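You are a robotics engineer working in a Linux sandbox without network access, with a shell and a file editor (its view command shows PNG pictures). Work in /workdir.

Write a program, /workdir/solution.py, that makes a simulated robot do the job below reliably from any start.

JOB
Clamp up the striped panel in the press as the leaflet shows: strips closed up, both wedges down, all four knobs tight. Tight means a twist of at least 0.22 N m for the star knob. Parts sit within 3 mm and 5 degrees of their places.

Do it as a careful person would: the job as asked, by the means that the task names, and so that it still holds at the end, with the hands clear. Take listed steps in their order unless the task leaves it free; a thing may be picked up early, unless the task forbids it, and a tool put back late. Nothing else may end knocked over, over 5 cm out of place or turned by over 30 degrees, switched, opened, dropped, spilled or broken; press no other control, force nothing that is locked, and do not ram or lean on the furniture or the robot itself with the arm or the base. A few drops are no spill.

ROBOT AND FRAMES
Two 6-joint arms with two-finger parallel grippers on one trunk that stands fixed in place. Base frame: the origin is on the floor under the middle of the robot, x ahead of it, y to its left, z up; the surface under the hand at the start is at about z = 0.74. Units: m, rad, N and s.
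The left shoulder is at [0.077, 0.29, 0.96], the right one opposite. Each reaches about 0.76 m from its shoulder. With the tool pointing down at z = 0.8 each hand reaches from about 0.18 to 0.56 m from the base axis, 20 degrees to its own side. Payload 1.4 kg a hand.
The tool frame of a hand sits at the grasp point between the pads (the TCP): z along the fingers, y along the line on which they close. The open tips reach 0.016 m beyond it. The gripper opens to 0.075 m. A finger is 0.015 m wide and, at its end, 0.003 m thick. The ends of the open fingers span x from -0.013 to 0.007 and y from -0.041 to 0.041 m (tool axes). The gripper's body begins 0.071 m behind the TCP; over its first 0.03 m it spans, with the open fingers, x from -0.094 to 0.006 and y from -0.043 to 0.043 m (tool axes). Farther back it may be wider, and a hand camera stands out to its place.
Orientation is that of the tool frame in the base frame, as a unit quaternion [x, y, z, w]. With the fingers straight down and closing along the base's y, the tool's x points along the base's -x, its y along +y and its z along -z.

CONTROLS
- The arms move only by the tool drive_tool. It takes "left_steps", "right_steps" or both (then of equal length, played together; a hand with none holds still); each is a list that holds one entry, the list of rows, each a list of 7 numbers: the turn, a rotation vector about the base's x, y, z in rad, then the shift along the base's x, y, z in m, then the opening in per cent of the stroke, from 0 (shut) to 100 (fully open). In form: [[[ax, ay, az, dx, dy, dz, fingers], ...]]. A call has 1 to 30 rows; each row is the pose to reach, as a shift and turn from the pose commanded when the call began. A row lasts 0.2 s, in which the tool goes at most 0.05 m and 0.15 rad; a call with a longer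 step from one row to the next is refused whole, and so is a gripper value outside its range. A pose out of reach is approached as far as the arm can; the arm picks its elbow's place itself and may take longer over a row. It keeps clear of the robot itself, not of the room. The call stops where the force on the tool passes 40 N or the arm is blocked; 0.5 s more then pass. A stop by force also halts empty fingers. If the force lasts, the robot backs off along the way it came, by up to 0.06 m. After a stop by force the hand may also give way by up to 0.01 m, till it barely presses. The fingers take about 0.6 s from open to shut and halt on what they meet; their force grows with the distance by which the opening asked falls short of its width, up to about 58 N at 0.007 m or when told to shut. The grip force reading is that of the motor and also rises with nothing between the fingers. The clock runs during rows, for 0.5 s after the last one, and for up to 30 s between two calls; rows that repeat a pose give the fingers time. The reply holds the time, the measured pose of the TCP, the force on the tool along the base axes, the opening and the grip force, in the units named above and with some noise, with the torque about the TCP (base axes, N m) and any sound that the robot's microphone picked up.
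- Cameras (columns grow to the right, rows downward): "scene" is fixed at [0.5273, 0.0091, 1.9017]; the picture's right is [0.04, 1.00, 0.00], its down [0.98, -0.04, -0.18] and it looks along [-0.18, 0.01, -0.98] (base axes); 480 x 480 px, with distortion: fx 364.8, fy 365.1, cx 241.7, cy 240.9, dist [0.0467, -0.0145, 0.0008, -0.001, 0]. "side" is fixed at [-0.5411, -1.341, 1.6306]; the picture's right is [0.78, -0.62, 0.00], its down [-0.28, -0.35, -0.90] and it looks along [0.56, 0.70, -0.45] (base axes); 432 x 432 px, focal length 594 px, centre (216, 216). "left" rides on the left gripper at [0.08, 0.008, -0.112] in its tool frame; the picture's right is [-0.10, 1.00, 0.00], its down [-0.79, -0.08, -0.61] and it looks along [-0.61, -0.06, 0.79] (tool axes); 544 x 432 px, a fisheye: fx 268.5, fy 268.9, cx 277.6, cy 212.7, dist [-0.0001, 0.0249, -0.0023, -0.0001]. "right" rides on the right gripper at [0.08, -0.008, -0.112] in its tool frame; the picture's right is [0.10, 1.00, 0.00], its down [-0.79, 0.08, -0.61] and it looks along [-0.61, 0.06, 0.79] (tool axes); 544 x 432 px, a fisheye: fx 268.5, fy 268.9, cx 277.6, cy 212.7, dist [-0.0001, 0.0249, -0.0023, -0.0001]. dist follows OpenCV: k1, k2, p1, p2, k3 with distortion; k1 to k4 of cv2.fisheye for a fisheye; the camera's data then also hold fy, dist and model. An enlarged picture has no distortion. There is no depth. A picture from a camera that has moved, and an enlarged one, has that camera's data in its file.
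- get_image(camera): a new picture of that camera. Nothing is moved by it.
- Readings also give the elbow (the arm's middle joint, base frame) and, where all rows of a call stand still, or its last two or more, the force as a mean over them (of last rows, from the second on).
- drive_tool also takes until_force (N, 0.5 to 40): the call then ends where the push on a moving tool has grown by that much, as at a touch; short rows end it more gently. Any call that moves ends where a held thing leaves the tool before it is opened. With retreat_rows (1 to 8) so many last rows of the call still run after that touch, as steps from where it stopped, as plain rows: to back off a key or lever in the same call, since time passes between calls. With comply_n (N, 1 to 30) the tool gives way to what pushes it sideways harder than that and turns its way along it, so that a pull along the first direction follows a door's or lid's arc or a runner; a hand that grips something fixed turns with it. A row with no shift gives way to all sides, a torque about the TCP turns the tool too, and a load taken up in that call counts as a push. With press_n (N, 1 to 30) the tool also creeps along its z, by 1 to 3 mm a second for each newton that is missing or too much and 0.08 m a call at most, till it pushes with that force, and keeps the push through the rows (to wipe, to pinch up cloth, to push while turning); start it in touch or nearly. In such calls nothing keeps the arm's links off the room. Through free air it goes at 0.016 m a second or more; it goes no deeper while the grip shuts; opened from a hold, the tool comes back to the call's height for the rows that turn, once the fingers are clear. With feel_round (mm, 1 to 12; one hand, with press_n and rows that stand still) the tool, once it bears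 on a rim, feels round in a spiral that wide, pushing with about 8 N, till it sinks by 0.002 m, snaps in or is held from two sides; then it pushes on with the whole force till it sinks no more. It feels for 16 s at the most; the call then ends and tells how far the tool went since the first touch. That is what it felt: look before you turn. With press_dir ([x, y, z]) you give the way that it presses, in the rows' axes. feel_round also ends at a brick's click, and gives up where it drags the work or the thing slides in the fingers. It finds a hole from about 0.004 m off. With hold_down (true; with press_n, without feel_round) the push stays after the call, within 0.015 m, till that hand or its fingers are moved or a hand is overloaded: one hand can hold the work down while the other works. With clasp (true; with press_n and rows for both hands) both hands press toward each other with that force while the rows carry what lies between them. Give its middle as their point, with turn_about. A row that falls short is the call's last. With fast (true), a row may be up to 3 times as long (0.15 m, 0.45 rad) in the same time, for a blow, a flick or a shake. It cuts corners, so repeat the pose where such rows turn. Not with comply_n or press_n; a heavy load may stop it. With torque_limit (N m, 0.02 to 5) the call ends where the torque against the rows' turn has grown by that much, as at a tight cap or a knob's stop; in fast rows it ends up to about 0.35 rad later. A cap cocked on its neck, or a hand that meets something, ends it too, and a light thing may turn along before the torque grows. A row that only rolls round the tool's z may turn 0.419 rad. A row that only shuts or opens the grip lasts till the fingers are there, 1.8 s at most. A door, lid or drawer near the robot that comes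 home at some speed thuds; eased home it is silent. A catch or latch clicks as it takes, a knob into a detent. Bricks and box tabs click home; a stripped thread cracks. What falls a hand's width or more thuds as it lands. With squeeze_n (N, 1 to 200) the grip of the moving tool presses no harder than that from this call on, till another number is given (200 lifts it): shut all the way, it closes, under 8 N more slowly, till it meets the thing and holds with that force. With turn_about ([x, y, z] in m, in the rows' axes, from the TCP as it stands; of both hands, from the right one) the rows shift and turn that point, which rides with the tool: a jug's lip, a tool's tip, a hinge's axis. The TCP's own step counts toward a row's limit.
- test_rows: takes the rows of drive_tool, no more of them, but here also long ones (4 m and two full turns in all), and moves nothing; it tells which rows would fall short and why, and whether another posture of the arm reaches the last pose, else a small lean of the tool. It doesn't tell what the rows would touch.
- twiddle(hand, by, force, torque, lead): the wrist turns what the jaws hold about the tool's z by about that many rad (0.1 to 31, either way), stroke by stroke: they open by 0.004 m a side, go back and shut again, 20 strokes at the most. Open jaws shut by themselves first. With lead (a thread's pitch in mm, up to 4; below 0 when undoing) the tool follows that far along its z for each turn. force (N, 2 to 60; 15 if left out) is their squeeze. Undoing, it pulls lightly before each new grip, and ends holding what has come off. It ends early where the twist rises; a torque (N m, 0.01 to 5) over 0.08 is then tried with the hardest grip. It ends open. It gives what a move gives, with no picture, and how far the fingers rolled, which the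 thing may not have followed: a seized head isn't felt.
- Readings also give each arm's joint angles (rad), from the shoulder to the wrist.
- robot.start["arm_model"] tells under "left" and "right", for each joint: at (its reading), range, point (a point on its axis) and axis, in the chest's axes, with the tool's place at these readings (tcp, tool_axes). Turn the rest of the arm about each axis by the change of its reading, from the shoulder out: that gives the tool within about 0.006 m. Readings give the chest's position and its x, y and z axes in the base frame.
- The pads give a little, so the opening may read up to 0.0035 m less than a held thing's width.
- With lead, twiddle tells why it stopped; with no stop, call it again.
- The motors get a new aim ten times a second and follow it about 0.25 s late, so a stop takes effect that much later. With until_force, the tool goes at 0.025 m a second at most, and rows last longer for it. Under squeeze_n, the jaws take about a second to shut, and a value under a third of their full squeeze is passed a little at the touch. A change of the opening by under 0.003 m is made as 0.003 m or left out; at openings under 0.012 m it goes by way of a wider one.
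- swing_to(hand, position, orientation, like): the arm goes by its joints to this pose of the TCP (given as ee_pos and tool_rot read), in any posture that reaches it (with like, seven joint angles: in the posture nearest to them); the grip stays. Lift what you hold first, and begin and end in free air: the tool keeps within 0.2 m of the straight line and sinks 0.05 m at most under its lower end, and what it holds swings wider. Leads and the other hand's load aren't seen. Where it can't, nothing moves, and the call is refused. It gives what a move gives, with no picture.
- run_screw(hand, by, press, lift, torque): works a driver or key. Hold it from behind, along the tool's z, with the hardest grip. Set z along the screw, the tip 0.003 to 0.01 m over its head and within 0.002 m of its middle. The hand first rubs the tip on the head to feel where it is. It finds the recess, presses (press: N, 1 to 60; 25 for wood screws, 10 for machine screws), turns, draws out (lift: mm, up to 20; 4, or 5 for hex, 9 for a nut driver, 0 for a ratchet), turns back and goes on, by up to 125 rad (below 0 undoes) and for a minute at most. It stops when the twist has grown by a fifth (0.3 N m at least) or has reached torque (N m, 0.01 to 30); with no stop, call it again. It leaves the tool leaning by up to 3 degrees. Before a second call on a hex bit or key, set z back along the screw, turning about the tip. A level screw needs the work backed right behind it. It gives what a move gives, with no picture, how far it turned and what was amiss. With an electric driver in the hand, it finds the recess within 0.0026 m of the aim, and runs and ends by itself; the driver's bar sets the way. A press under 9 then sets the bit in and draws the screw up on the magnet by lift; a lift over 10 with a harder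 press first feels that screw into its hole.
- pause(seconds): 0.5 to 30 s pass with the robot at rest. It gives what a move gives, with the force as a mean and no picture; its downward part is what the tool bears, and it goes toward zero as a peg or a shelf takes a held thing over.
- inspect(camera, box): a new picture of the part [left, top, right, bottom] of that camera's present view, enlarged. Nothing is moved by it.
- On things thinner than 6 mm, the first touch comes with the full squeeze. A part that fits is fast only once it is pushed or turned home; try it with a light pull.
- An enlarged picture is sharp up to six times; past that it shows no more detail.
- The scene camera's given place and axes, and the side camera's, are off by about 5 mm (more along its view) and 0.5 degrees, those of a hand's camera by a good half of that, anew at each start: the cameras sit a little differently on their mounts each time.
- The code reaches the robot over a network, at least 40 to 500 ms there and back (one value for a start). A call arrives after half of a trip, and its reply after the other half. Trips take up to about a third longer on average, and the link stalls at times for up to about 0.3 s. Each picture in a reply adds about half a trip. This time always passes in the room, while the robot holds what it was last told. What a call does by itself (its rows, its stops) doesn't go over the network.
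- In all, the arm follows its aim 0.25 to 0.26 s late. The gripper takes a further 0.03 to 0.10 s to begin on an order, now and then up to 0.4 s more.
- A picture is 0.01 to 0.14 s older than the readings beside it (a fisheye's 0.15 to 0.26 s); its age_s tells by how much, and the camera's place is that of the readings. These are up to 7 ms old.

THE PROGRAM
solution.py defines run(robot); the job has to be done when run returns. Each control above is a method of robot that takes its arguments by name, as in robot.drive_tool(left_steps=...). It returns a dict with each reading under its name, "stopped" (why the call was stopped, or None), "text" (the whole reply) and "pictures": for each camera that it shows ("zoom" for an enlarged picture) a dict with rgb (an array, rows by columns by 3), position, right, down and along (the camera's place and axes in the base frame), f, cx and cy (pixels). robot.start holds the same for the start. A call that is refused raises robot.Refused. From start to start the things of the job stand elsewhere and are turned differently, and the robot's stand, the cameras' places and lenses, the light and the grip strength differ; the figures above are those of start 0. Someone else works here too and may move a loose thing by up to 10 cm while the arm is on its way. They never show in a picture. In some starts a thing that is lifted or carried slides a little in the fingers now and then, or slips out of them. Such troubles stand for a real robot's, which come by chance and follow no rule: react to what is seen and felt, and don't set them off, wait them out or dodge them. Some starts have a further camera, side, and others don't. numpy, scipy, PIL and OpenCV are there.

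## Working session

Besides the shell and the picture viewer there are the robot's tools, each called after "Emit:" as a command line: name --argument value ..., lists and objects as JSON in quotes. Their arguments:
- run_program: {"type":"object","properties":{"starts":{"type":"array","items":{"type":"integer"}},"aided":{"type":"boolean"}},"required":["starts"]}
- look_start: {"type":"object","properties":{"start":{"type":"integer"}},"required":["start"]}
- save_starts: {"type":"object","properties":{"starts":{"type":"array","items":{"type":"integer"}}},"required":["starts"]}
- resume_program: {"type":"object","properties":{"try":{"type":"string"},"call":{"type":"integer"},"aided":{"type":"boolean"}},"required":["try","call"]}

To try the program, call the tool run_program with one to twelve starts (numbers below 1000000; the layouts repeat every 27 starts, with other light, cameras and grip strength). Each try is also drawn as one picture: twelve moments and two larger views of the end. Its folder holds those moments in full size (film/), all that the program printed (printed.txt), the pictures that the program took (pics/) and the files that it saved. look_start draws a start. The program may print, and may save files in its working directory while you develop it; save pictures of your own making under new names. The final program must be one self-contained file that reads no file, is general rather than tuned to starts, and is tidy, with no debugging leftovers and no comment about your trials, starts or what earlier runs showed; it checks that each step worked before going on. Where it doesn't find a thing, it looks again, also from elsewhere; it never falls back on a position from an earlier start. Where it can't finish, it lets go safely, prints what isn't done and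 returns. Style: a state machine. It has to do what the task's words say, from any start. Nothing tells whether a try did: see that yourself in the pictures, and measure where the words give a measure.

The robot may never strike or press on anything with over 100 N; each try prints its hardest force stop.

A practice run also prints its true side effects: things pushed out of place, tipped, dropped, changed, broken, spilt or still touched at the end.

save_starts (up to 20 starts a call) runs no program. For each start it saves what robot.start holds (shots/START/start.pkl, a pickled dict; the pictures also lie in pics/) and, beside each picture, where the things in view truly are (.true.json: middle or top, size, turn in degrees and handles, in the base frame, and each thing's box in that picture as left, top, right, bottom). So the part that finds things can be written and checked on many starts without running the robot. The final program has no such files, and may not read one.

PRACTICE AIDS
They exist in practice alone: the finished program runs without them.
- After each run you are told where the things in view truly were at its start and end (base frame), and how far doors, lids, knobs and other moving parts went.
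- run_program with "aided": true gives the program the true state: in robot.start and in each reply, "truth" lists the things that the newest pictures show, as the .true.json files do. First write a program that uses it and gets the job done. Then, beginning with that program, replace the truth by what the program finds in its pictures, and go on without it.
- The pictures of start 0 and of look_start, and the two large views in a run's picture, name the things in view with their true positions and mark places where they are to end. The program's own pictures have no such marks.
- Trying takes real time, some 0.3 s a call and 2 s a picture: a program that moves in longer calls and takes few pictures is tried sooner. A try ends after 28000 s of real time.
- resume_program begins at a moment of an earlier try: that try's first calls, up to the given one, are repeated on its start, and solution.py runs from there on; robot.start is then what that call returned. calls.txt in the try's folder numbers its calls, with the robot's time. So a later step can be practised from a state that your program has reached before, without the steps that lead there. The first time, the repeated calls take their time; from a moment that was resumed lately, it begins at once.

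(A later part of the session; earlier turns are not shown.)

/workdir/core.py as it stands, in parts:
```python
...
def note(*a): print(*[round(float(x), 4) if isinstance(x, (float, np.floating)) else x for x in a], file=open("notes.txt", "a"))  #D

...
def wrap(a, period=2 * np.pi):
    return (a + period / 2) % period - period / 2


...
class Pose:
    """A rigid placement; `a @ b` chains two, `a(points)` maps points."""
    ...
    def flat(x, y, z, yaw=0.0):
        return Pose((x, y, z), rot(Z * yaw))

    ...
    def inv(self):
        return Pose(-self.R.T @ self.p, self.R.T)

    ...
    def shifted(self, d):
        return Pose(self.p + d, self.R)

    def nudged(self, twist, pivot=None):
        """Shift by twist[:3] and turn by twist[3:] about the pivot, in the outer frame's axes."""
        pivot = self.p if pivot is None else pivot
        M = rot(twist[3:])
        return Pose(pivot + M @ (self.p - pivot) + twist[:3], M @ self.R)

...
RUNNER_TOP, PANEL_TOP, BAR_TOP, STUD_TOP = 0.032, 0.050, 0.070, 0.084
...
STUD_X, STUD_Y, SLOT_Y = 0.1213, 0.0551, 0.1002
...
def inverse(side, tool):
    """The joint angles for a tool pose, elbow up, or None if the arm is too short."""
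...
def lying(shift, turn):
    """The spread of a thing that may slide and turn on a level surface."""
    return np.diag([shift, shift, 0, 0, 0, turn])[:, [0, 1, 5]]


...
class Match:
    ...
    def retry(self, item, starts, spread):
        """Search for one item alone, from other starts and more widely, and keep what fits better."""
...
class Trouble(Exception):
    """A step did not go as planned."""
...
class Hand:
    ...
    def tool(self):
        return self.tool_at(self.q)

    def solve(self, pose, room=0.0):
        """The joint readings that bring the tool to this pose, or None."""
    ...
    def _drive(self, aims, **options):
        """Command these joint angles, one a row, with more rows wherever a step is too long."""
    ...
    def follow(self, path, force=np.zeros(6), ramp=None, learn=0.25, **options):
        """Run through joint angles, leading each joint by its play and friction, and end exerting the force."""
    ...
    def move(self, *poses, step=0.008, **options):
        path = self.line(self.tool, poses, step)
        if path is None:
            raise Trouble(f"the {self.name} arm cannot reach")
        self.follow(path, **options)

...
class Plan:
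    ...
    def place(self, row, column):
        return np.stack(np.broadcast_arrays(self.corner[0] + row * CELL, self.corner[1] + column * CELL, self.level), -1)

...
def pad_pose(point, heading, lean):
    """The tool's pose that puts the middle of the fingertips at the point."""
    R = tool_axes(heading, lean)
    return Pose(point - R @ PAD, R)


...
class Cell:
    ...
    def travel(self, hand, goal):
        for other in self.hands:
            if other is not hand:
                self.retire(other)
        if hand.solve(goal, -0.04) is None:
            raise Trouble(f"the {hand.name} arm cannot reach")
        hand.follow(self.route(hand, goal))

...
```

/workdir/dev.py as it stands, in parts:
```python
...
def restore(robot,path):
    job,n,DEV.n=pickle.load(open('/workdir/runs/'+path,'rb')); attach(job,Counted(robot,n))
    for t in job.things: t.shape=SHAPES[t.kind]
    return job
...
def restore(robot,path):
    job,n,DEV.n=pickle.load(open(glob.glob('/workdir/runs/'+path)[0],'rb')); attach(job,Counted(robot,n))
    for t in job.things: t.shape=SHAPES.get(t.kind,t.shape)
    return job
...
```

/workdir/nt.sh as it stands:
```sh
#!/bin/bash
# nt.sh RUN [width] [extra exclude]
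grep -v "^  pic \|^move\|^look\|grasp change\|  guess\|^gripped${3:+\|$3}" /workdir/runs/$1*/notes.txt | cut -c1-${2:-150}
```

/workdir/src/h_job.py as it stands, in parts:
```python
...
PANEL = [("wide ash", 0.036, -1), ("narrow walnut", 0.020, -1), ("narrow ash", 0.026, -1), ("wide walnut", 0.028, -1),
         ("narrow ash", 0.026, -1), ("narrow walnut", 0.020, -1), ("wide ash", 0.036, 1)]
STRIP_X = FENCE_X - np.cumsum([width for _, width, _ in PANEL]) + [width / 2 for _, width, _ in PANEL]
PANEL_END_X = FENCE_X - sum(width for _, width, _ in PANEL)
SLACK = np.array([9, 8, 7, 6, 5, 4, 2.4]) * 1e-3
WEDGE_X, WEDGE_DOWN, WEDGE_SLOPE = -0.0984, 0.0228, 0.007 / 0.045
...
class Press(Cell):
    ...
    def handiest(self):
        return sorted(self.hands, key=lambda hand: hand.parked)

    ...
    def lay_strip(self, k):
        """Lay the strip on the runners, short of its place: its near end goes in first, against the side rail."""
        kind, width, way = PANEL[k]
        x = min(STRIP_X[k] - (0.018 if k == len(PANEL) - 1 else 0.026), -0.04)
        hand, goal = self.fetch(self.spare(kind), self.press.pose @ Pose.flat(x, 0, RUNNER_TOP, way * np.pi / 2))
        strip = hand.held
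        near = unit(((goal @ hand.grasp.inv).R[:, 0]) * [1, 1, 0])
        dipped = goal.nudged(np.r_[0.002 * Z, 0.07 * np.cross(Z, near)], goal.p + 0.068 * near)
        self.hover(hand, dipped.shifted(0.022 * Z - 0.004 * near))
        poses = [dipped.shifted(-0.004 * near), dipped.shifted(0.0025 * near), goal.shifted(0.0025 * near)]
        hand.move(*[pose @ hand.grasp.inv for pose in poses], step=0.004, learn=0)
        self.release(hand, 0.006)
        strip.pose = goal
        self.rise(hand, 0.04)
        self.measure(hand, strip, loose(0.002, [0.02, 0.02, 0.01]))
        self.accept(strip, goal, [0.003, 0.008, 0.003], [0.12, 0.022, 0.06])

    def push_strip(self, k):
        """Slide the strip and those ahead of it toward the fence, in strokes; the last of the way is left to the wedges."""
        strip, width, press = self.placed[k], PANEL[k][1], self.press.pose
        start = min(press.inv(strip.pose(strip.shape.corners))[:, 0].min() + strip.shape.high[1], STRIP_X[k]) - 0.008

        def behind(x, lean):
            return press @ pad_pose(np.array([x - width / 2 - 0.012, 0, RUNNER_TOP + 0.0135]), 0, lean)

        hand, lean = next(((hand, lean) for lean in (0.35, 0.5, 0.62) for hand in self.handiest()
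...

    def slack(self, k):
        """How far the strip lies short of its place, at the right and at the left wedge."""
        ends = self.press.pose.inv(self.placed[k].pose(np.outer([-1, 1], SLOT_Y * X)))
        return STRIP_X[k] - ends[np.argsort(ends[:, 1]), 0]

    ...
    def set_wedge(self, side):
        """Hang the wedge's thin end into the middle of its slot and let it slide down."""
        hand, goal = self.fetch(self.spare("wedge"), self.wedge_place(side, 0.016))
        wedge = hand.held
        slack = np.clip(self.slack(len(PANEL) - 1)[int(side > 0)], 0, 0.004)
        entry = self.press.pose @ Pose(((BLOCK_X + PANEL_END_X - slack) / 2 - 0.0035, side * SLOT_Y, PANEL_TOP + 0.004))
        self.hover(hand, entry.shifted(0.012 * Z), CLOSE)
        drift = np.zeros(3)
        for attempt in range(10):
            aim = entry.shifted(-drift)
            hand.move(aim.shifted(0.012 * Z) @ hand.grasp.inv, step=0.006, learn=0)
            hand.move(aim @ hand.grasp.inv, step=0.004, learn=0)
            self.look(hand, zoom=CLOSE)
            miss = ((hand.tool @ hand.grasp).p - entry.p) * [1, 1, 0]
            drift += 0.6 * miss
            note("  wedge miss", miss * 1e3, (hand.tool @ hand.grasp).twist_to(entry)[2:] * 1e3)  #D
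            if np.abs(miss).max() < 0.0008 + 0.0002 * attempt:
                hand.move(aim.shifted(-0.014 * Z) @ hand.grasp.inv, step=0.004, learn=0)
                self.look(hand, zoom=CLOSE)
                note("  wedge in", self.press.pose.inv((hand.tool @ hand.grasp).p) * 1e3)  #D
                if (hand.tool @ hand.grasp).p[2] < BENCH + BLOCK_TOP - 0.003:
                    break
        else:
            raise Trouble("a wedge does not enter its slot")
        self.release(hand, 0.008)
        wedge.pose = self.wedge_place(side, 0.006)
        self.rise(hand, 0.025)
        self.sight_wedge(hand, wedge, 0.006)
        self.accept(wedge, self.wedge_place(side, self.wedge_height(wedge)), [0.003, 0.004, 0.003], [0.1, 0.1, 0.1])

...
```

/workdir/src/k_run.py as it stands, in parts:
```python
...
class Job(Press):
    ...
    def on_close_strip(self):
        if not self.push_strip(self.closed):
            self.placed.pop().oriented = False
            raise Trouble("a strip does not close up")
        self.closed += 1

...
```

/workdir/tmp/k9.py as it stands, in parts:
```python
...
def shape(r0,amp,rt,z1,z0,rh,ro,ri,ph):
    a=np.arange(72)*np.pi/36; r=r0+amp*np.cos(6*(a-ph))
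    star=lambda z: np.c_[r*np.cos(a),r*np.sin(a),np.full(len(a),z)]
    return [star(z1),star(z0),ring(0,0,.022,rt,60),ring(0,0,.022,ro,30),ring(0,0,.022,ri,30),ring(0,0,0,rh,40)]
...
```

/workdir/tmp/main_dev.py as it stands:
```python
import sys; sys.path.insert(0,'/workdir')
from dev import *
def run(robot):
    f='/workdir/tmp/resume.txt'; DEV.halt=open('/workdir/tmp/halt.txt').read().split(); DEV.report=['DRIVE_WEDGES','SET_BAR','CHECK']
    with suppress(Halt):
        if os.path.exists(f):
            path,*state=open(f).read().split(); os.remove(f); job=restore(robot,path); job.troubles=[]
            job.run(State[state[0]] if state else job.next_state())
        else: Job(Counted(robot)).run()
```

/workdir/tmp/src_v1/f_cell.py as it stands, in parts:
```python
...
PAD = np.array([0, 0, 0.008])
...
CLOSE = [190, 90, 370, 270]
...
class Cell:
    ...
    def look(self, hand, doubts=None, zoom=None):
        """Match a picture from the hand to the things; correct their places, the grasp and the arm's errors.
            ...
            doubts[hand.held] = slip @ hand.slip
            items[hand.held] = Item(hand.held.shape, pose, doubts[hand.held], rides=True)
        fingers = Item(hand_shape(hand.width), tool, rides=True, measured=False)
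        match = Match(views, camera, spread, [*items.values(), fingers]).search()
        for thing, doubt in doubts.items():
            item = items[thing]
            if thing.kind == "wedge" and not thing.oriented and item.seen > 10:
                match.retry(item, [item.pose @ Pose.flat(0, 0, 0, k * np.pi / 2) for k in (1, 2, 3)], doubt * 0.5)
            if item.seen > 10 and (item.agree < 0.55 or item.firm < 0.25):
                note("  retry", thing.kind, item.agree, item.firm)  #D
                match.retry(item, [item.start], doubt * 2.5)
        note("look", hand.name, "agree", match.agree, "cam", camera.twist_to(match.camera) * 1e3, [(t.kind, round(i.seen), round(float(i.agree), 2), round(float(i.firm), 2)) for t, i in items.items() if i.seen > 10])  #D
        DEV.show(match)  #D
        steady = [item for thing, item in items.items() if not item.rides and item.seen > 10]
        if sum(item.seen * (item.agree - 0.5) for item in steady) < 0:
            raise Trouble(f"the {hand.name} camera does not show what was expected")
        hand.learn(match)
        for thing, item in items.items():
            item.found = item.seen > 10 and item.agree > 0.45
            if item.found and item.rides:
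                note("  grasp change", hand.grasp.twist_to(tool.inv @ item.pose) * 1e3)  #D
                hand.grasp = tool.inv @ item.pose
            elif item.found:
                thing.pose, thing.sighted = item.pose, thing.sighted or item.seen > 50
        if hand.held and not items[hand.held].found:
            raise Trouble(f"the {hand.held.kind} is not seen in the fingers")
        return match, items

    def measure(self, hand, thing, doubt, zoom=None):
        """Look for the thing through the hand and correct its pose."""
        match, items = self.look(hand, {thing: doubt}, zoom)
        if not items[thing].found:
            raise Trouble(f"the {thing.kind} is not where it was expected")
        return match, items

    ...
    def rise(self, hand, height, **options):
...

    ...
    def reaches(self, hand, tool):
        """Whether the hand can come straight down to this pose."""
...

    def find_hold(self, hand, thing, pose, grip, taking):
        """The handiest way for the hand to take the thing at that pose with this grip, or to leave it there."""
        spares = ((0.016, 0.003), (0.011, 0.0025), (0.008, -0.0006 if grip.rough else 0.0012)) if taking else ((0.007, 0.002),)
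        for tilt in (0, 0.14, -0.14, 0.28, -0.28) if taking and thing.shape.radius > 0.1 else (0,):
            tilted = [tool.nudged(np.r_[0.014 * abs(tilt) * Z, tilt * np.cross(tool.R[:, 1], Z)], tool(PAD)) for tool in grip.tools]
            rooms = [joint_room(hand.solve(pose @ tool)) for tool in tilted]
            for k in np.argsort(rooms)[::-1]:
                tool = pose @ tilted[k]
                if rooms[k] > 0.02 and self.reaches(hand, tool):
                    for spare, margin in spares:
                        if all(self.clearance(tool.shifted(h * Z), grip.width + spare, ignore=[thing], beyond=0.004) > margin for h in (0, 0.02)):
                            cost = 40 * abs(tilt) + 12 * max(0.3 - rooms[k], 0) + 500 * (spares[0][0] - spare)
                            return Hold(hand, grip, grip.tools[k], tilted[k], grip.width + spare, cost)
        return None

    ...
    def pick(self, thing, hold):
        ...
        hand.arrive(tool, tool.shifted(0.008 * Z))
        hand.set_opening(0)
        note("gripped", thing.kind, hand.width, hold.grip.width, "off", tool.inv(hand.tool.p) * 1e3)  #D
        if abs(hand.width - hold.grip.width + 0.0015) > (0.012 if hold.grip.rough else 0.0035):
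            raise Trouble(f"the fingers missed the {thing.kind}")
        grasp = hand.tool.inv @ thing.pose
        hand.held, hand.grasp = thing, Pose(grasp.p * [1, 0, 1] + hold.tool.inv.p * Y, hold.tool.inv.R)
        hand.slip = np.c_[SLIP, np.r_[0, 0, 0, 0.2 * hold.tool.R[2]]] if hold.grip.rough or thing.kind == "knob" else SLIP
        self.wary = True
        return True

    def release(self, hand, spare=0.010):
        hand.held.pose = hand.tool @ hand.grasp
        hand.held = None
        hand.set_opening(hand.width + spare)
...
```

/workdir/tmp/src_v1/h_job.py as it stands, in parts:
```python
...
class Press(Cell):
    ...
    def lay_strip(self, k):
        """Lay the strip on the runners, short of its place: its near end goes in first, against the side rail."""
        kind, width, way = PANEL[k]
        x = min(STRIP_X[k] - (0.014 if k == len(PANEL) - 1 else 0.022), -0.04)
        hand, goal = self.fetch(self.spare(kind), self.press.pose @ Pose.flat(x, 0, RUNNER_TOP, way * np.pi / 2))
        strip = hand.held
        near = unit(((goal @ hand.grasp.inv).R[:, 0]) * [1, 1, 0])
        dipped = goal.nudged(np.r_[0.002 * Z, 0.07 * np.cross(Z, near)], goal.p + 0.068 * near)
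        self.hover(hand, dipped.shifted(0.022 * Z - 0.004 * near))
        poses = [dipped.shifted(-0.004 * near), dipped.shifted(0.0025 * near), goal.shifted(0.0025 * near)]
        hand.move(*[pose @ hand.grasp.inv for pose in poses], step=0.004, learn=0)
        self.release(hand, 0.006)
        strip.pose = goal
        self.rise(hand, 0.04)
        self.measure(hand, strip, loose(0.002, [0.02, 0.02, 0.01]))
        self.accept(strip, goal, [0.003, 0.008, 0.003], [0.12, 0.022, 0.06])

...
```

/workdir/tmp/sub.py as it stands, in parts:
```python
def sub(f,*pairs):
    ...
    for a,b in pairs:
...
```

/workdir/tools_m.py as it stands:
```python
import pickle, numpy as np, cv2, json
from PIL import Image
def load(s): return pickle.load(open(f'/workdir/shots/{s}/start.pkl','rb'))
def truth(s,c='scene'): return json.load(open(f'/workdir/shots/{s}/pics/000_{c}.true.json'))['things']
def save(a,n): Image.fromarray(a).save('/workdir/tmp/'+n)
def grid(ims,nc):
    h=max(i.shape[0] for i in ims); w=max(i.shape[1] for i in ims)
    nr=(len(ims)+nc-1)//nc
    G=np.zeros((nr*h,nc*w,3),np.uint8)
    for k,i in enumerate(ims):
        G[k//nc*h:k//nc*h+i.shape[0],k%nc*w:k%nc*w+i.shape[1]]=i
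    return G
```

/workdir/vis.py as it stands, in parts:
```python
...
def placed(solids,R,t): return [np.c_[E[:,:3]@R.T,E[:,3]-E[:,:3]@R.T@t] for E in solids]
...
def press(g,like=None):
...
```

View /workdir/tmp/a.jpg

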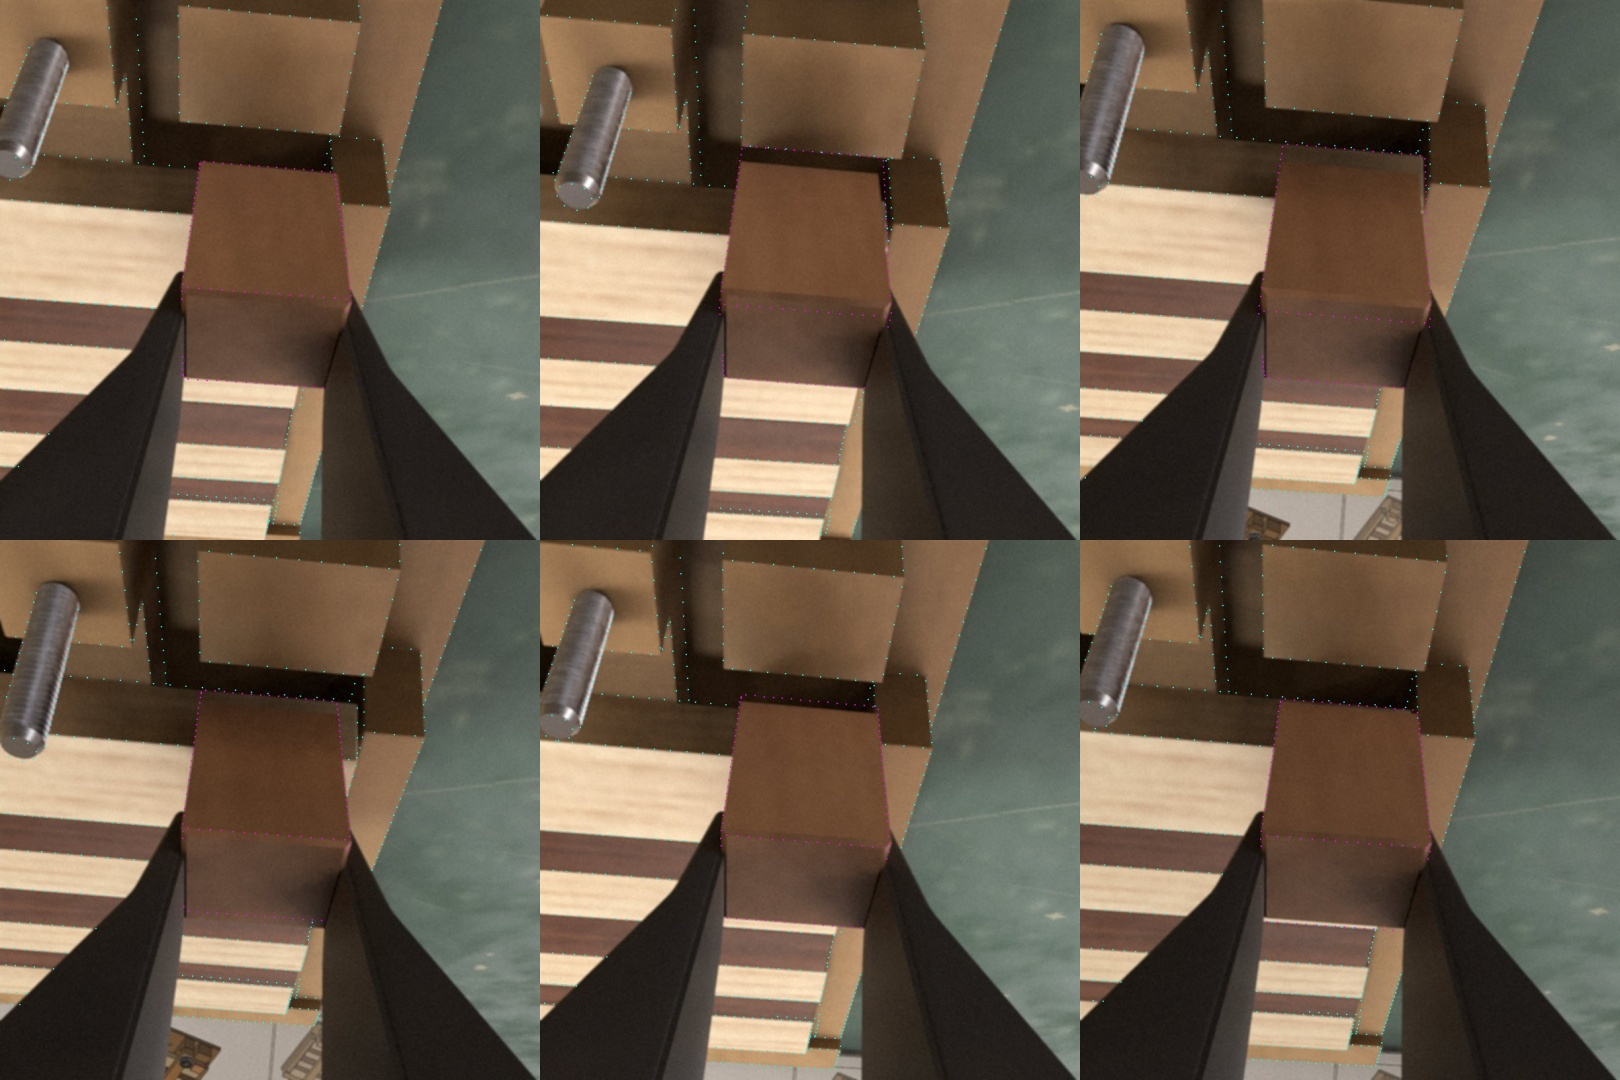

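```bash
cd /workdir; cat > solution.py <<'E'
import sys; sys.path.insert(0,'/workdir')
from dev import *
def run(robot):
    job=restore(robot,'031_start3/ck_47.pkl'); h=job.hands[1]; h.opening=.03
    note('lead',job.hands[0].lead*1e3,h.lead*1e3)
    job.travel(h,pad_pose(job.press.pose((-.097,.1,.14)),0,.3)); base=h.aim.copy(); q0=h.motors.copy()
    for j in range(6):
        out=[]; e=np.eye(6)[j]
        h._drive([q0-.06*e]); h._drive([q0-.03*e])
        for seq in (np.arange(-27,31,3),np.arange(27,-40,-3)):
            row=[]
            for a in seq:
                h._drive([q0+a*1e-3*e]); row.append(a-(h.motors-q0)[j]*1e3)
            note('J',j+1,np.round(row).astype(int).tolist(),'others',np.round((h.motors-q0)*1e3).astype(int))
        row=[]
        for n,d in ((1,.06),(1,-.06),(6,.06),(6,-.06),(3,.02),(3,-.02),(12,.06),(12,-.06)):
            a=h.aim.copy(); h._drive([a+(q0+d*e-a)*(k+1)/n for k in range(n)]); row.append((h.aim-h.motors)[j]*1e3)
        note('  big',np.round(row,1).tolist())
        h._drive([q0])
E
```

```text
(no output)
```

Emit:
resume_program --try "031_start3" --call 47 --aided true

```text
start 3: the program ran to its end; ended at 464 s after 329 calls; force stops 0; side effects: none; picture: runs/041_start3/film.png
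truly, at the start (base frame, m): wide ash strip middle [0.475, 0.296, 0.749], turned 0.0 degrees; narrow walnut strip middle [0.465, 0.482, 0.749], turned 175.0 degrees; narrow ash strip middle [0.489, -0.21, 0.749], turned 0.0 degrees; wide walnut strip middle [0.475, -0.271, 0.749], turned -1.0 degrees; narrow ash strip middle [0.482, 0.235, 0.749], turned 0.0 degrees; narrow walnut strip middle [0.45, 0.16, 0.749], turned -1.0 degrees; wide ash strip middle [0.475, 0.419, 0.749], turned -180.0 degrees; press wedge middle [0.706, -0.332, 0.763], turned 164.0 degrees; oak clamping bar middle [0.485, -0.336, 0.75], turned -90.0 degrees; press wedge middle [0.635, -0.465, 0.763], turned -31.0 degrees; oak clamping bar middle [0.485, -0.394, 0.75], turned -90.0 degrees; star knob middle [0.314, -0.353, 0.751], turned 82.0 degrees; star knob middle [0.422, -0.491, 0.751], turned -149.0 degrees; star knob middle [0.334, -0.455, 0.751], turned -92.0 degrees; star knob middle [0.692, -0.403, 0.751], turned -127.0 degrees; model divider middle [0.395, -0.623, 0.8], turned -90.0 degrees
truly, at the end (base frame, m): wide ash strip middle [0.476, -0.02, 0.781], turned -91.0 degrees; narrow walnut strip middle [0.465, 0.482, 0.749], turned 175.0 degrees; narrow ash strip middle [0.489, -0.21, 0.749], turned 0.0 degrees; wide walnut strip middle [0.475, -0.271, 0.749], turned -1.0 degrees; narrow ash strip middle [0.482, 0.235, 0.749], turned 0.0 degrees; narrow walnut strip middle [0.45, 0.16, 0.749], turned -1.0 degrees; wide ash strip middle [0.475, 0.419, 0.749], turned -180.0 degrees; press wedge middle [0.706, -0.332, 0.763], turned 164.0 degrees; oak clamping bar middle [0.485, -0.336, 0.75], turned -90.0 degrees; press wedge middle [0.635, -0.465, 0.763], turned -31.0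 degrees; oak clamping bar middle [0.485, -0.394, 0.75], turned -90.0 degrees; star knob middle [0.314, -0.353, 0.751], turned 82.0 degrees; star knob middle [0.422, -0.491, 0.751], turned -149.0 degrees; star knob middle [0.334, -0.455, 0.751], turned -92.0 degrees; star knob middle [0.692, -0.403, 0.751], turned -127.0 degrees; leaflet middle [0.829, -0.02, 0.873], turned -90.0 degrees
```

```bash
cd /workdir; cat runs/041*/printed.txt | tail -3; ./nt.sh 041 200
```

```text
lead [[ -3.44 -17.54  -8.84 -10.99  -7.83  -7.42]
 [  3.59  14.61   9.91   8.8    8.71   6.66]] [[ -2.82 -14.51 -11.3   -9.73  -7.74  -3.58]
 [  3.31  14.91   7.71  10.4    8.98   7.43]]
J 1 [7, 6, 3, 4, 4, 1, 3, 2, 2, 3, 3, 2, 3, 3, 4, 6, 3, 3, 1, 3] others [ 27  -1  19 -12   0   2]
J 1 [1, -1, -4, -4, -6, -6, -3, -3, -3, -3, -3, -5, -4, -5, -3, -4, -4, -5, -4, -4, -3, -3, -3] others [-36   5  23  -6   0   0]
  big [1.6, -1.0, 5.1, 0.5, 2.2, -3.9, 2.3, -4.6]
J 2 [-1, 1, 5, 3, 9, 9, 12, 11, 1, 5, 10, 11, 12, 17, 10, 13, 12, 17, 17, 23] others [ -1   7  23 -11   0   0]
J 2 [16, 12, 5, 1, -1, -4, -8, -7, -11, -15, -15, -10, -13, -16, -13, -17, -19, -9, -14, -13, -17, 0, -6] others [ -1 -33  24 -12   0   0]
  big [11.5, -22.7, 16.4, -27.0, 11.7, -17.4, 27.4, -14.7]
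J 3 [13, -5, -10, -33, -15, -11, -25, 6, 9, -2, -4, -2, 2, -4, 0, -6, -29, -26, -26, -22] others [  1  -5  52 -14   0   0]
J 3 [-22, -9, 0, -10, 10, -14, -17, 11, -10, -12, 20, -29, 2, -1, -22, -6, -13, -13, 24, -31, -6, 8, 39] others [ -2   8 -78  20  -2   0]
  big [30.4, -41.8, 8.5, -13.9, -19.6, 3.4, -9.6, -19.8]
J 4 [25, 20, 23, 26, 15, 17, 13, 16, 21, 8, 12, 14, 19, 23, 4, 11, 10, 17, 21, -4] others [ -2  -2 -11  34   0   0]
J 4 [-7, 15, 13, 14, -1, 4, -4, 9, 3, -7, 4, 1, 7, 3, 4, 1, 3, 2, -1, 22, 16, 5, 6] others [  0  -7  12 -45   0   1]
  big [20.9, 5.9, 12.6, -11.5, 21.8, -5.6, 7.4, 1.1]
J 5 [13, 10, 14, 9, 12, 15, 12, 8, 11, 14, 10, 13, 9, 12, 10, 13, 11, 14, 16, 9] others [-2 -5 11 -2 21 -2]
J 5 [6, 4, 0, -1, -2, -7, -10, -8, -9, -9, -14, -6, -10, -13, -16, -9, -10, -14, -11, -14, -8, -11, -9] others [ -1  -6  31 -15 -30   0]
  big [7.6, -9.7, 13.0, -11.4, 7.5, -13.2, 12.9, -11.3]
J 6 [11, 4, 7, 10, 4, 7, 10, 13, 6, 9, 12, 6, 9, 12, 6, 9, 12, 5, 8, 11] others [  0 -12  33 -17  -6  19]
J 6 [8, 5, 2, 0, -3, -6, -3, -6, -9, -9, -12, -15, -6, -10, -10, -11, -9, -10, -3, -6, -9, -10, -13] others [  0 -11  47 -21  -3 -26]
  big [4.3, -5.6, 6.1, -6.2, 7.9, -7.9, 8.0, -7.6]
```

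```bash
cd /workdir; python - <<'E'
from dev import *
for x in (.415,.465,.515,.565):
  for y in (-.12,.08,-.17,.13,.03):
    print(x,y,[[None if (q:=inverse(s,pad_pose(np.array([x-.097,y,.74+z]),0,l))) is None else round(q[2],2) for l,z in ((.3,.14),(.05,.08),(.3,.08),(.6,.08))] for s in (1,-1)])
E
sed -n 100,103p runs/041*/calls.txt | cut -c1-400
```

```text
0.415 -0.12 [[0.9, 0.7, 1.09, 1.38], [2.05, 1.95, 2.18, 2.45]]
0.415 0.08 [[1.94, 1.83, 2.07, 2.32], [1.22, 1.09, 1.37, 1.62]]
0.415 -0.17 [[None, None, 0.44, 0.98], [2.16, 2.06, 2.3, 2.58]]
0.415 0.13 [[2.08, 1.97, 2.21, 2.48], [0.8, 0.54, 1.01, 1.31]]
0.415 0.03 [[1.76, 1.66, 1.89, 2.13], [1.5, 1.39, 1.63, 1.87]]
0.465 -0.12 [[0.49, None, 0.81, 1.24], [1.87, 1.72, 2.0, 2.3]]
0.465 0.08 [[1.76, 1.61, 1.89, 2.18], [0.98, 0.71, 1.16, 1.49]]
0.465 -0.17 [[None, None, None, 0.77], [1.98, 1.83, 2.11, 2.42]]
0.465 0.13 [[1.9, 1.75, 2.03, 2.33], [None, None, 0.69, 1.16]]
0.465 0.03 [[1.58, 1.43, 1.71, 2.0], [1.31, 1.12, 1.45, 1.75]]
0.515 -0.12 [[None, None, None, 1.03], [1.66, 1.46, 1.79, 2.13]]
0.515 0.08 [[1.54, 1.33, 1.67, 2.01], [0.54, None, 0.84, 1.31]]
0.515 -0.17 [[None, None, None, None], [1.77, 1.57, 1.9, 2.24]]
0.515 0.13 [[1.68, 1.48, 1.81, 2.15], [None, None, None, 0.94]]
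0.515 0.03 [[1.35, 1.12, 1.49, 1.84], [1.04, 0.7, 1.2, 1.58]]
0.565 -0.12 [[None, None, None, 0.68], [1.4, 1.11, 1.53, 1.92]]
0.565 0.08 [[1.27, 0.95, 1.41, 1.81], [None, None, None, 1.07]]
0.565 -0.17 [[None, None, None, None], [1.51, 1.25, 1.64, 2.03]]
0.565 0.13 [[1.42, 1.14, 1.56, 1.95], [None, None, None, 0.5]]
0.565 0.03 [[1.05, 0.6, 1.21, 1.64], [0.55, None, 0.84, 1.37]]
100 164.6 s drive_tool
101 166.5 s drive_tool
102 167.8 s drive_tool
103 169.2 s drive_tool
```

```bash
cd /workdir; sed -i 's/h=job.hands\[1\]/h=job.hands[0]/; s/for j in range(6)/for j in (1,2,3)/' solution.py; cat >> solution.py <<'E'
    top=pad_pose(job.press.pose((-.097,.1,.12)),0,.15)
    for name,hand,l in (('L',job.hands[0],.15),('R',job.hands[1],.3),('R',job.hands[1],.7)):
      top=pad_pose(job.press.pose((-.097,.1,.11)),0,l); job.travel(hand,top.shifted(.016*Z))
      for step in (.008,.004):
        out=[]
        for d in range(8):
            hand.move(top.shifted(.016*Z),step=.008,learn=0); hand.move(top.shifted(-d*.0005*Z),step=step,learn=0); out.append(np.round((hand.tool.p-top.p)*1e3,1).tolist())
        note(name,l,step,out)
E
```

```text
(no output)
```

Emit:
resume_program --try "031_start3" --call 47 --aided true

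```text
start 3: the program ran to its end; ended at 421 s after 265 calls; force stops 0; side effects: none; picture: runs/042_start3/film.png
truly, at the start (base frame, m): wide ash strip middle [0.475, 0.296, 0.749], turned 0.0 degrees; narrow walnut strip middle [0.465, 0.482, 0.749], turned 175.0 degrees; narrow ash strip middle [0.489, -0.21, 0.749], turned 0.0 degrees; wide walnut strip middle [0.475, -0.271, 0.749], turned -1.0 degrees; narrow ash strip middle [0.482, 0.235, 0.749], turned 0.0 degrees; narrow walnut strip middle [0.45, 0.16, 0.749], turned -1.0 degrees; wide ash strip middle [0.475, 0.419, 0.749], turned -180.0 degrees; press wedge middle [0.706, -0.332, 0.763], turned 164.0 degrees; oak clamping bar middle [0.485, -0.336, 0.75], turned -90.0 degrees; press wedge middle [0.635, -0.465, 0.763], turned -31.0 degrees; oak clamping bar middle [0.485, -0.394, 0.75], turned -90.0 degrees; star knob middle [0.314, -0.353, 0.751], turned 82.0 degrees; star knob middle [0.422, -0.491, 0.751], turned -149.0 degrees; star knob middle [0.334, -0.455, 0.751], turned -92.0 degrees; star knob middle [0.692, -0.403, 0.751], turned -127.0 degrees; model divider middle [0.395, -0.623, 0.8], turned -90.0 degrees
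truly, at the end (base frame, m): wide ash strip middle [0.476, -0.02, 0.781], turned -91.0 degrees; narrow walnut strip middle [0.465, 0.482, 0.749], turned 175.0 degrees; narrow ash strip middle [0.489, -0.21, 0.749], turned 0.0 degrees; wide walnut strip middle [0.475, -0.271, 0.749], turned -1.0 degrees; narrow ash strip middle [0.482, 0.235, 0.749], turned 0.0 degrees; narrow walnut strip middle [0.45, 0.16, 0.749], turned -1.0 degrees; wide ash strip middle [0.475, 0.419, 0.749], turned -180.0 degrees; press wedge middle [0.706, -0.332, 0.763], turned 164.0 degrees; oak clamping bar middle [0.485, -0.336, 0.75], turned -90.0 degrees; press wedge middle [0.635, -0.465, 0.763], turned -31.0 degrees; oak clamping bar middle [0.485, -0.394, 0.75], turned -90.0 degrees; star knob middle [0.314, -0.353, 0.751], turned 82.0 degrees; star knob middle [0.422, -0.491, 0.751], turned -149.0 degrees; star knob middle [0.334, -0.455, 0.751], turned -92.0 degrees; star knob middle [0.692, -0.403, 0.751], turned -127.0 degrees; leaflet middle [0.829, -0.02, 0.873], turned -90.0 degrees
```

```bash
cd /workdir; cat runs/042*/printed.txt | tail -3; ./nt.sh 042 220
```

```text
lead [[ -3.44 -17.54  -8.84 -10.99  -7.83  -7.42]
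 [  3.59  14.61   9.91   8.8    8.71   6.66]] [[ -3.44 -17.54  -8.84 -10.99  -7.83  -7.42]
 [  3.59  14.61   9.91   8.8    8.71   6.66]]
J 2 [11, 15, 17, 9, 11, 14, 17, 12, 14, 16, 15, 18, 16, 12, 13, 16, 10, 13, 11, 14] others [ 2 16  3  0  0  0]
J 2 [11, 7, 5, 2, -1, -4, -7, -10, -12, -15, -17, -19, -19, -21, -24, -15, -18, -21, -18, -20, -20, -22, -17] others [  3 -22  -2   2   0   0]
  big [9.5, -18.9, 10.5, -21.7, 18.2, -18.7, 14.4, -18.2]
J 3 [2, -1, 2, -4, -1, 2, 0, 1, -2, 2, 2, -2, 1, 2, 1, 3, -4, -2, 1, 4] others [ 0 -9 26 -2  0  0]
J 3 [1, -2, -3, -6, -9, -9, -5, -8, -4, -7, -8, -4, -7, -5, -8, -9, -8, -11, -9, -10, -10, -10, -4] others [ -1  -7 -35  -2   0   0]
  big [-2.3, -19.3, -2.2, -18.1, 0.7, -10.9, 4.4, -13.3]
J 4 [15, 16, 12, 13, 16, 11, 12, 15, 13, 16, 12, 15, 9, 12, 4, 4, 7, 10, 13, 11] others [-1 -3  1 19  0  0]
J 4 [8, 3, -2, -5, -8, -6, -9, -5, -8, -11, -5, -8, -11, -9, -12, -9, -12, -12, -6, -9, -3, -6, -9] others [  2  -2   1 -30   2   0]
  big [9.0, -7.7, 14.8, -13.0, 8.1, -7.8, 15.9, -9.3]
L 0.15 0.008 [[-0.1, 0.4, -1.1], [-1.0, 0.5, 1.6], [-0.4, 0.6, -1.1], [0.6, 0.5, -0.2], [-0.3, 0.2, -3.1], [-0.8, 0.9, -2.9], [-1.1, 0.9, -5.2], [-0.4, 0.4, -4.5]]
L 0.15 0.004 [[-1.0, 0.6, -1.0], [-0.6, 1.6, 0.3], [-2.1, 0.5, -2.2], [-1.6, 0.7, -0.6], [-0.8, 0.7, -1.9], [-0.7, 0.1, -2.7], [-1.5, -0.1, -3.4], [-1.6, 1.0, -4.6]]
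R 0.3 0.008 [[-0.5, -0.2, -1.6], [-0.2, -0.4, -2.5], [-0.7, -0.0, -3.0], [-1.2, -2.0, -7.8], [-0.6, -1.8, -7.3], [-1.4, -0.9, -4.9], [-0.4, -0.5, -6.6], [-1.1, -0.8, -6.7]]
R 0.3 0.004 [[-0.7, -0.9, 1.1], [-0.1, -1.4, -3.8], [0.1, 0.7, 1.6], [-0.6, -0.1, -1.6], [0.0, -0.6, -3.6], [-0.2, -1.1, -5.5], [0.2, -0.6, -4.6], [0.1, -0.1, -3.9]]
R 0.7 0.008 [[0.2, -0.3, 1.3], [1.2, 1.7, 2.3], [1.7, 2.2, 3.5], [2.2, 1.0, 4.3], [1.3, 1.8, 1.1], [1.2, 0.9, -0.3], [1.1, 0.5, -0.6], [1.0, 0.9, 0.1]]
R 0.7 0.004 [[-0.5, -0.8, 0.3], [-0.6, -1.3, -0.6], [-0.5, -0.5, -0.1], [0.3, -0.1, 0.4], [1.3, -0.2, -0.8], [0.3, -0.1, -1.8], [0.9, -0.3, -2.3], [-0.4, -0.9, -2.9]]
```

```bash
cd /workdir; python - <<'E'
s=open('src/h_job.py').read()
a=s.index('    def push_strip'); b=s.index('    def slack')
new='''    def get_behind(self, k):
        """Bring both fingertips down behind the strip; gives the hand and its pose when the strip is home."""
        strip, press = self.placed[k], self.press.pose
        point = np.array([STRIP_X[k] - PANEL[k][1] / 2 - 0.012, 0, RUNNER_TOP + 0.0135])
        stands = ((hand, press @ pad_pose(point, 0, lean)) for lean in (0.35, 0.5, 0.62) for hand in self.handiest())
        hand, home = next(((hand, home) for hand, home in stands if self.reaches(hand, home.shifted(0.01 * X))), (None, None))
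        if hand is None:
            raise Trouble("no hand reaches the fence")
        back = STRIP_X[k] - strip.shape.high[1] - press.inv(strip.pose(strip.shape.corners))[:, 0].min()
        start = home.shifted(-(max(back, 0) + 0.008) * press.R[:, 0])
        hand.opening = 0.05
        self.travel(hand, start.shifted(0.03 * Z))
        hand.move(start)
        return hand, home

    def sight_strip(self, hand, k, short):
        """Measure the strip, which should lie on the runners that far short of its place."""
        strip, press = self.placed[k], self.press.pose
        strip.pose = press @ Pose.flat(STRIP_X[k] - short, 0, RUNNER_TOP, np.sign(wrap(strip.pose.yaw - press.yaw)) * np.pi / 2)
        self.measure(hand, strip, lying(0.003, 0.01))
        note("strip", k, "short", short * 1e3, "slack", self.slack(k) * 1e3)  #D
        return self.slack(k)

    def push_strip(self, k, newtons):
        """Push the strip home against those ahead of it; true if no gap is left."""
        hand, home = self.get_behind(k)
        ahead = self.press.pose.R[:, 0]
        hand.move(home, step=0.012, learn=0)
        hand.follow([hand.solve(home)] * 4, force=np.r_[newtons * ahead, 0, 0, 0], learn=0)
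        hand.move(home.shifted(-0.006 * ahead), learn=0)
        self.rise(hand, 0.04)
        return self.sight_strip(hand, k, 0).max() < 0.0025

    def ease_strip(self, k):
        """Slide the last strip onto its tongue in short strokes, and leave the end of the way to the wedges."""
        hand, home = self.get_behind(k)
        ahead = self.press.pose.R[:, 0]
        aim = home.shifted(-(SLACK + 0.003) * ahead)
        for _ in range(10):
            hand.move(aim, step=0.005, learn=0)
            short = max((home.p - hand.tool.p) @ ahead, 0)
            hand.move(aim.shifted(-0.012 * ahead), step=0.012, learn=0)
            right, left = self.sight_strip(hand, k, short)
            if max(right, left) < SLACK + 0.0007:
                break
            skew_by = np.clip((right - left) / (2 * SLOT_Y), -0.015, 0.015)
            aim = aim.nudged(0.6 * np.r_[max((right + left) / 2 - SLACK, 0) * ahead, skew_by * Z], aim(PAD))
        self.rise(hand, 0.04)
        return self.sight_strip(hand, k, (right + left) / 2).max() < SLACK + 0.0015

'''
s=s[:a]+new+s[b:]
s=s.replace("SLACK = np.array([9, 8, 7, 6, 5, 4, 2.4]) * 1e-3","SLACK = 0.0028")
s=s.replace("(0.018 if k == len(PANEL) - 1 else 0.026)","(0.014 if k == len(PANEL) - 1 else 0.022)")
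s=s.replace('''        for attempt in range(10):
            aim = entry.shifted(-drift)
            hand.move(aim.shifted(0.012 * Z) @ hand.grasp.inv, step=0.006, learn=0)
''','''        for attempt in range(10):
            aim = entry.shifted(-drift)
            if attempt:
                hand.move(aim.shifted(0.012 * Z) @ hand.grasp.inv, step=0.006, learn=0)
''')
open('src/h_job.py','w').write(s)
s=open('src/k_run.py').read()
s=s.replace("if not self.push_strip(self.closed):","k = self.closed\n        if not (self.ease_strip(k) if k == len(PANEL) - 1 else any(self.push_strip(k, newtons) for newtons in (8, 14, 20))):")
open('src/k_run.py','w').write(s)
E
cd tmp; python - <<'E'
from sub import sub
sub('f_cell.py',('''            if item.seen > 10 and (item.agree < 0.55 or item.firm < 0.25):''','''            if item.seen > 10 and (item.agree < 0.55 or item.firm < 0.25 and not (item.rides and thing.kind == "wedge")):'''),
('''                hand.grasp = tool.inv @ item.pose
''','''                hand.grasp, hand.slip = tool.inv @ item.pose, np.clip(hand.slip, -1, 1)
'''),
('''        self.wary = True
        return True
''','''        self.wary = True
        self.rise(hand, 0.025)
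        self.look(hand, zoom=CLOSE if thing.shape.radius < 0.1 else None)
        hand.slip = 0.4 * hand.slip
        return True
'''),
('''cost = 40 * abs(tilt) + 12 * max(0.3 - rooms[k], 0) + 500 * (spares[0][0] - spare)''','''stretch = max(1.2 - hand.solve(tool)[2], 0) * (2 if taking else 10)
                            cost = 40 * abs(tilt) + 12 * max(0.3 - rooms[k], 0) + 500 * (spares[0][0] - spare) + stretch'''))
sub('f_cell.py',('''                hand.grasp, hand.slip = tool.inv @ item.pose, np.clip(hand.slip, -1, 1)
''','''                hand.grasp = tool.inv @ item.pose
'''),('match.retry(item, [item.start], doubt * 2.5)','match.retry(item, [item.start], doubt * (5 if item.rides else 2.5))'))
E
cd ..; ./build.sh; cp tmp/main_dev.py solution.py;  echo 031_start3/ck_156.pkl > tmp/resume.txt
```

```text
(no output)
```

Emit:
resume_program --try "031_start3" --call 156 --aided true

```text
start 3: the program ran to its end; ended at 550 s after 157 calls; force stops 0; side effects: none; picture: runs/043_start3/film.png
truly, at the start (base frame, m): wide ash strip middle [0.475, 0.296, 0.749], turned 0.0 degrees; narrow walnut strip middle [0.465, 0.482, 0.749], turned 175.0 degrees; narrow ash strip middle [0.489, -0.21, 0.749], turned 0.0 degrees; wide walnut strip middle [0.475, -0.271, 0.749], turned -1.0 degrees; narrow ash strip middle [0.482, 0.235, 0.749], turned 0.0 degrees; narrow walnut strip middle [0.45, 0.16, 0.749], turned -1.0 degrees; wide ash strip middle [0.475, 0.419, 0.749], turned -180.0 degrees; press wedge middle [0.706, -0.332, 0.763], turned 164.0 degrees; oak clamping bar middle [0.485, -0.336, 0.75], turned -90.0 degrees; press wedge middle [0.635, -0.465, 0.763], turned -31.0 degrees; oak clamping bar middle [0.485, -0.394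, 0.75], turned -90.0 degrees; star knob middle [0.314, -0.353, 0.751], turned 82.0 degrees; star knob middle [0.422, -0.491, 0.751], turned -149.0 degrees; star knob middle [0.334, -0.455, 0.751], turned -92.0 degrees; star knob middle [0.692, -0.403, 0.751], turned -127.0 degrees; model divider middle [0.395, -0.623, 0.8], turned -90.0 degrees
truly, at the end (base frame, m): wide ash strip middle [0.605, -0.02, 0.781], turned -90.0 degrees; narrow walnut strip middle [0.477, -0.02, 0.781], turned 90.0 degrees; narrow ash strip middle [0.554, -0.02, 0.781], turned 90.0 degrees; wide walnut strip middle [0.527, -0.021, 0.781], turned 90.0 degrees; narrow ash strip middle [0.5, -0.019, 0.781], turned -90.0 degrees; narrow walnut strip middle [0.577, -0.021, 0.781], turned -90.0 degrees; wide ash strip middle [0.449, -0.019, 0.781], turned 90.0 degrees; press wedge middle [0.417, -0.117, 0.783], turned -90.0 degrees; oak clamping bar middle [0.516, 0.035, 0.8], turned -90.0 degrees; press wedge middle [0.418, 0.08, 0.782], turned -90.0 degrees; oak clamping bar middle [0.515, -0.075, 0.8], turned -90.0 degrees; star knob middle [0.314, -0.353, 0.751], turned 82.0 degrees; star knob middle [0.422, -0.491, 0.751], turned -149.0 degrees; star knob middle [0.334, -0.455, 0.751], turned -92.0 degrees; star knob middle [0.692, -0.403, 0.751], turned -127.0 degrees; model divider middle [0.395, -0.623, 0.8], turned -90.0 degrees
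```

```bash
cd /workdir; cat runs/043*/printed.txt | tail -3; ./nt.sh 043 200 "^pick\|retry\|GROOVE\|ratio"
```

```text
STATE CLOSE_STRIP 156 330.7
strip 6 short 8.0013 slack [7.49 7.47]
strip 6 short 5.3729 slack [5.77 5.19]
strip 6 short 3.4487 slack [3.75 3.32]
strip 6 short 2.7525 slack [2.69 2.8 ]
strip 6 short 2.7435 slack [2.95 2.82]
STATE SET_WEDGE 172 351.7
FETCH wedge right lean 0.84  cost 0.5302 0.0 [ 0.71 -0.33  0.74] direct
  wedge miss [-0.9   0.69 -0.  ] [ 1.53  0.29 -7.76  0.6 ]
  wedge miss [-2.9  -0.41 -0.  ] [  3.96  -2.64 -18.31   1.02]
  wedge miss [ 2.66 -1.98 -0.  ] [ 2.4   8.51 -6.02 -0.78]
  wedge miss [-0.68  1.72 -0.  ] [ 1.18 -1.36 -2.91  2.44]
  wedge miss [-0.26 -1.37 -0.  ] [ 2.99  3.3  -8.45  1.89]
  wedge in [-100.5   -99.61   38.77]
ACCEPT wedge [ 0.2   1.69  0.   72.55 -1.75  6.53]
STATE SET_WEDGE 214 409.4
FETCH wedge right lean 0.72  cost 0.0976 0.0 [ 0.64 -0.46  0.74] (array([ 0.57, -0.25,  0.74]), 0.7853981633974483)
FETCH wedge right lean 0.45  cost 0.0 0.8586 [ 0.57 -0.25  0.74] direct
  wedge miss [-1.64 -1.64 -0.  ] [ 2.3   6.99 -2.58  1.83]
  wedge miss [-1.74  0.68  0.  ] [ -0.39   6.68 -27.72  -3.75]
  wedge miss [ 3.53 -0.42 -0.  ] [ 0.05 -0.61 73.48  0.78]
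  wedge miss [ 0.43  0.15 -0.  ] [ 0.13  2.04  2.97 -0.14]
  wedge in [-100.56  100.42   39.6 ]
ACCEPT wedge [-0.68 -0.18  0.    1.53 -5.78  3.35]
STATE DRIVE_WEDGES 261 472.9
TRUTH  st[90,0,41] st[62,-1,41] st[39,0,41] st[12,-1,41] st[-15,1,41] st[-38,0,41] st[-66,1,41] we[-97,100,42] we[-98,-97,43]
STATE SET_BAR 262 472.9
TRUTH  st[90,0,41] st[62,-1,41] st[39,0,41] st[12,-1,41] st[-15,1,41] st[-38,0,41] st[-66,1,41] we[-97,100,42] we[-98,-97,43]
FETCH bar right lean 0.15  cost 0.0 0.6003 [ 0.49 -0.39  0.74] direct
  sunk 2.6079 [0.5 0.8 4. ]
  sunk 0.725 [6.1 2.9 6. ]
  sunk 7.1313 [0.2 0.1 1.2]
  seen 7.5739
ACCEPT bar [ 0.03 -0.27  0.78  1.78  9.41 -1.82]
STATE SET_BAR 288 509.2
TRUTH  ba[0,-55,60] st[90,0,41] st[62,-1,41] st[39,0,41] st[12,-1,41] st[-15,1,41] st[-38,0,41] st[-66,1,41] we[-97,100,42] we[-98,-97,43]
FETCH bar right lean 0.93  cost 0.0392 0.0 [ 0.49 -0.33  0.74] direct
  sunk 7.118 [-0.2  0.6  1.5]
  seen 8.2208
ACCEPT bar [ 0.02  0.05  0.03  0.22  5.16 -2.28]
STATE START_KNOB 309 539.6
TRUTH  ba[1,55,60] ba[0,-55,60] st[90,0,41] st[62,-1,41] st[39,0,41] st[12,-1,41] st[-15,1,41] st[-38,0,41] st[-66,1,41] we[-97,100,42] we[-98,-97,43]
```

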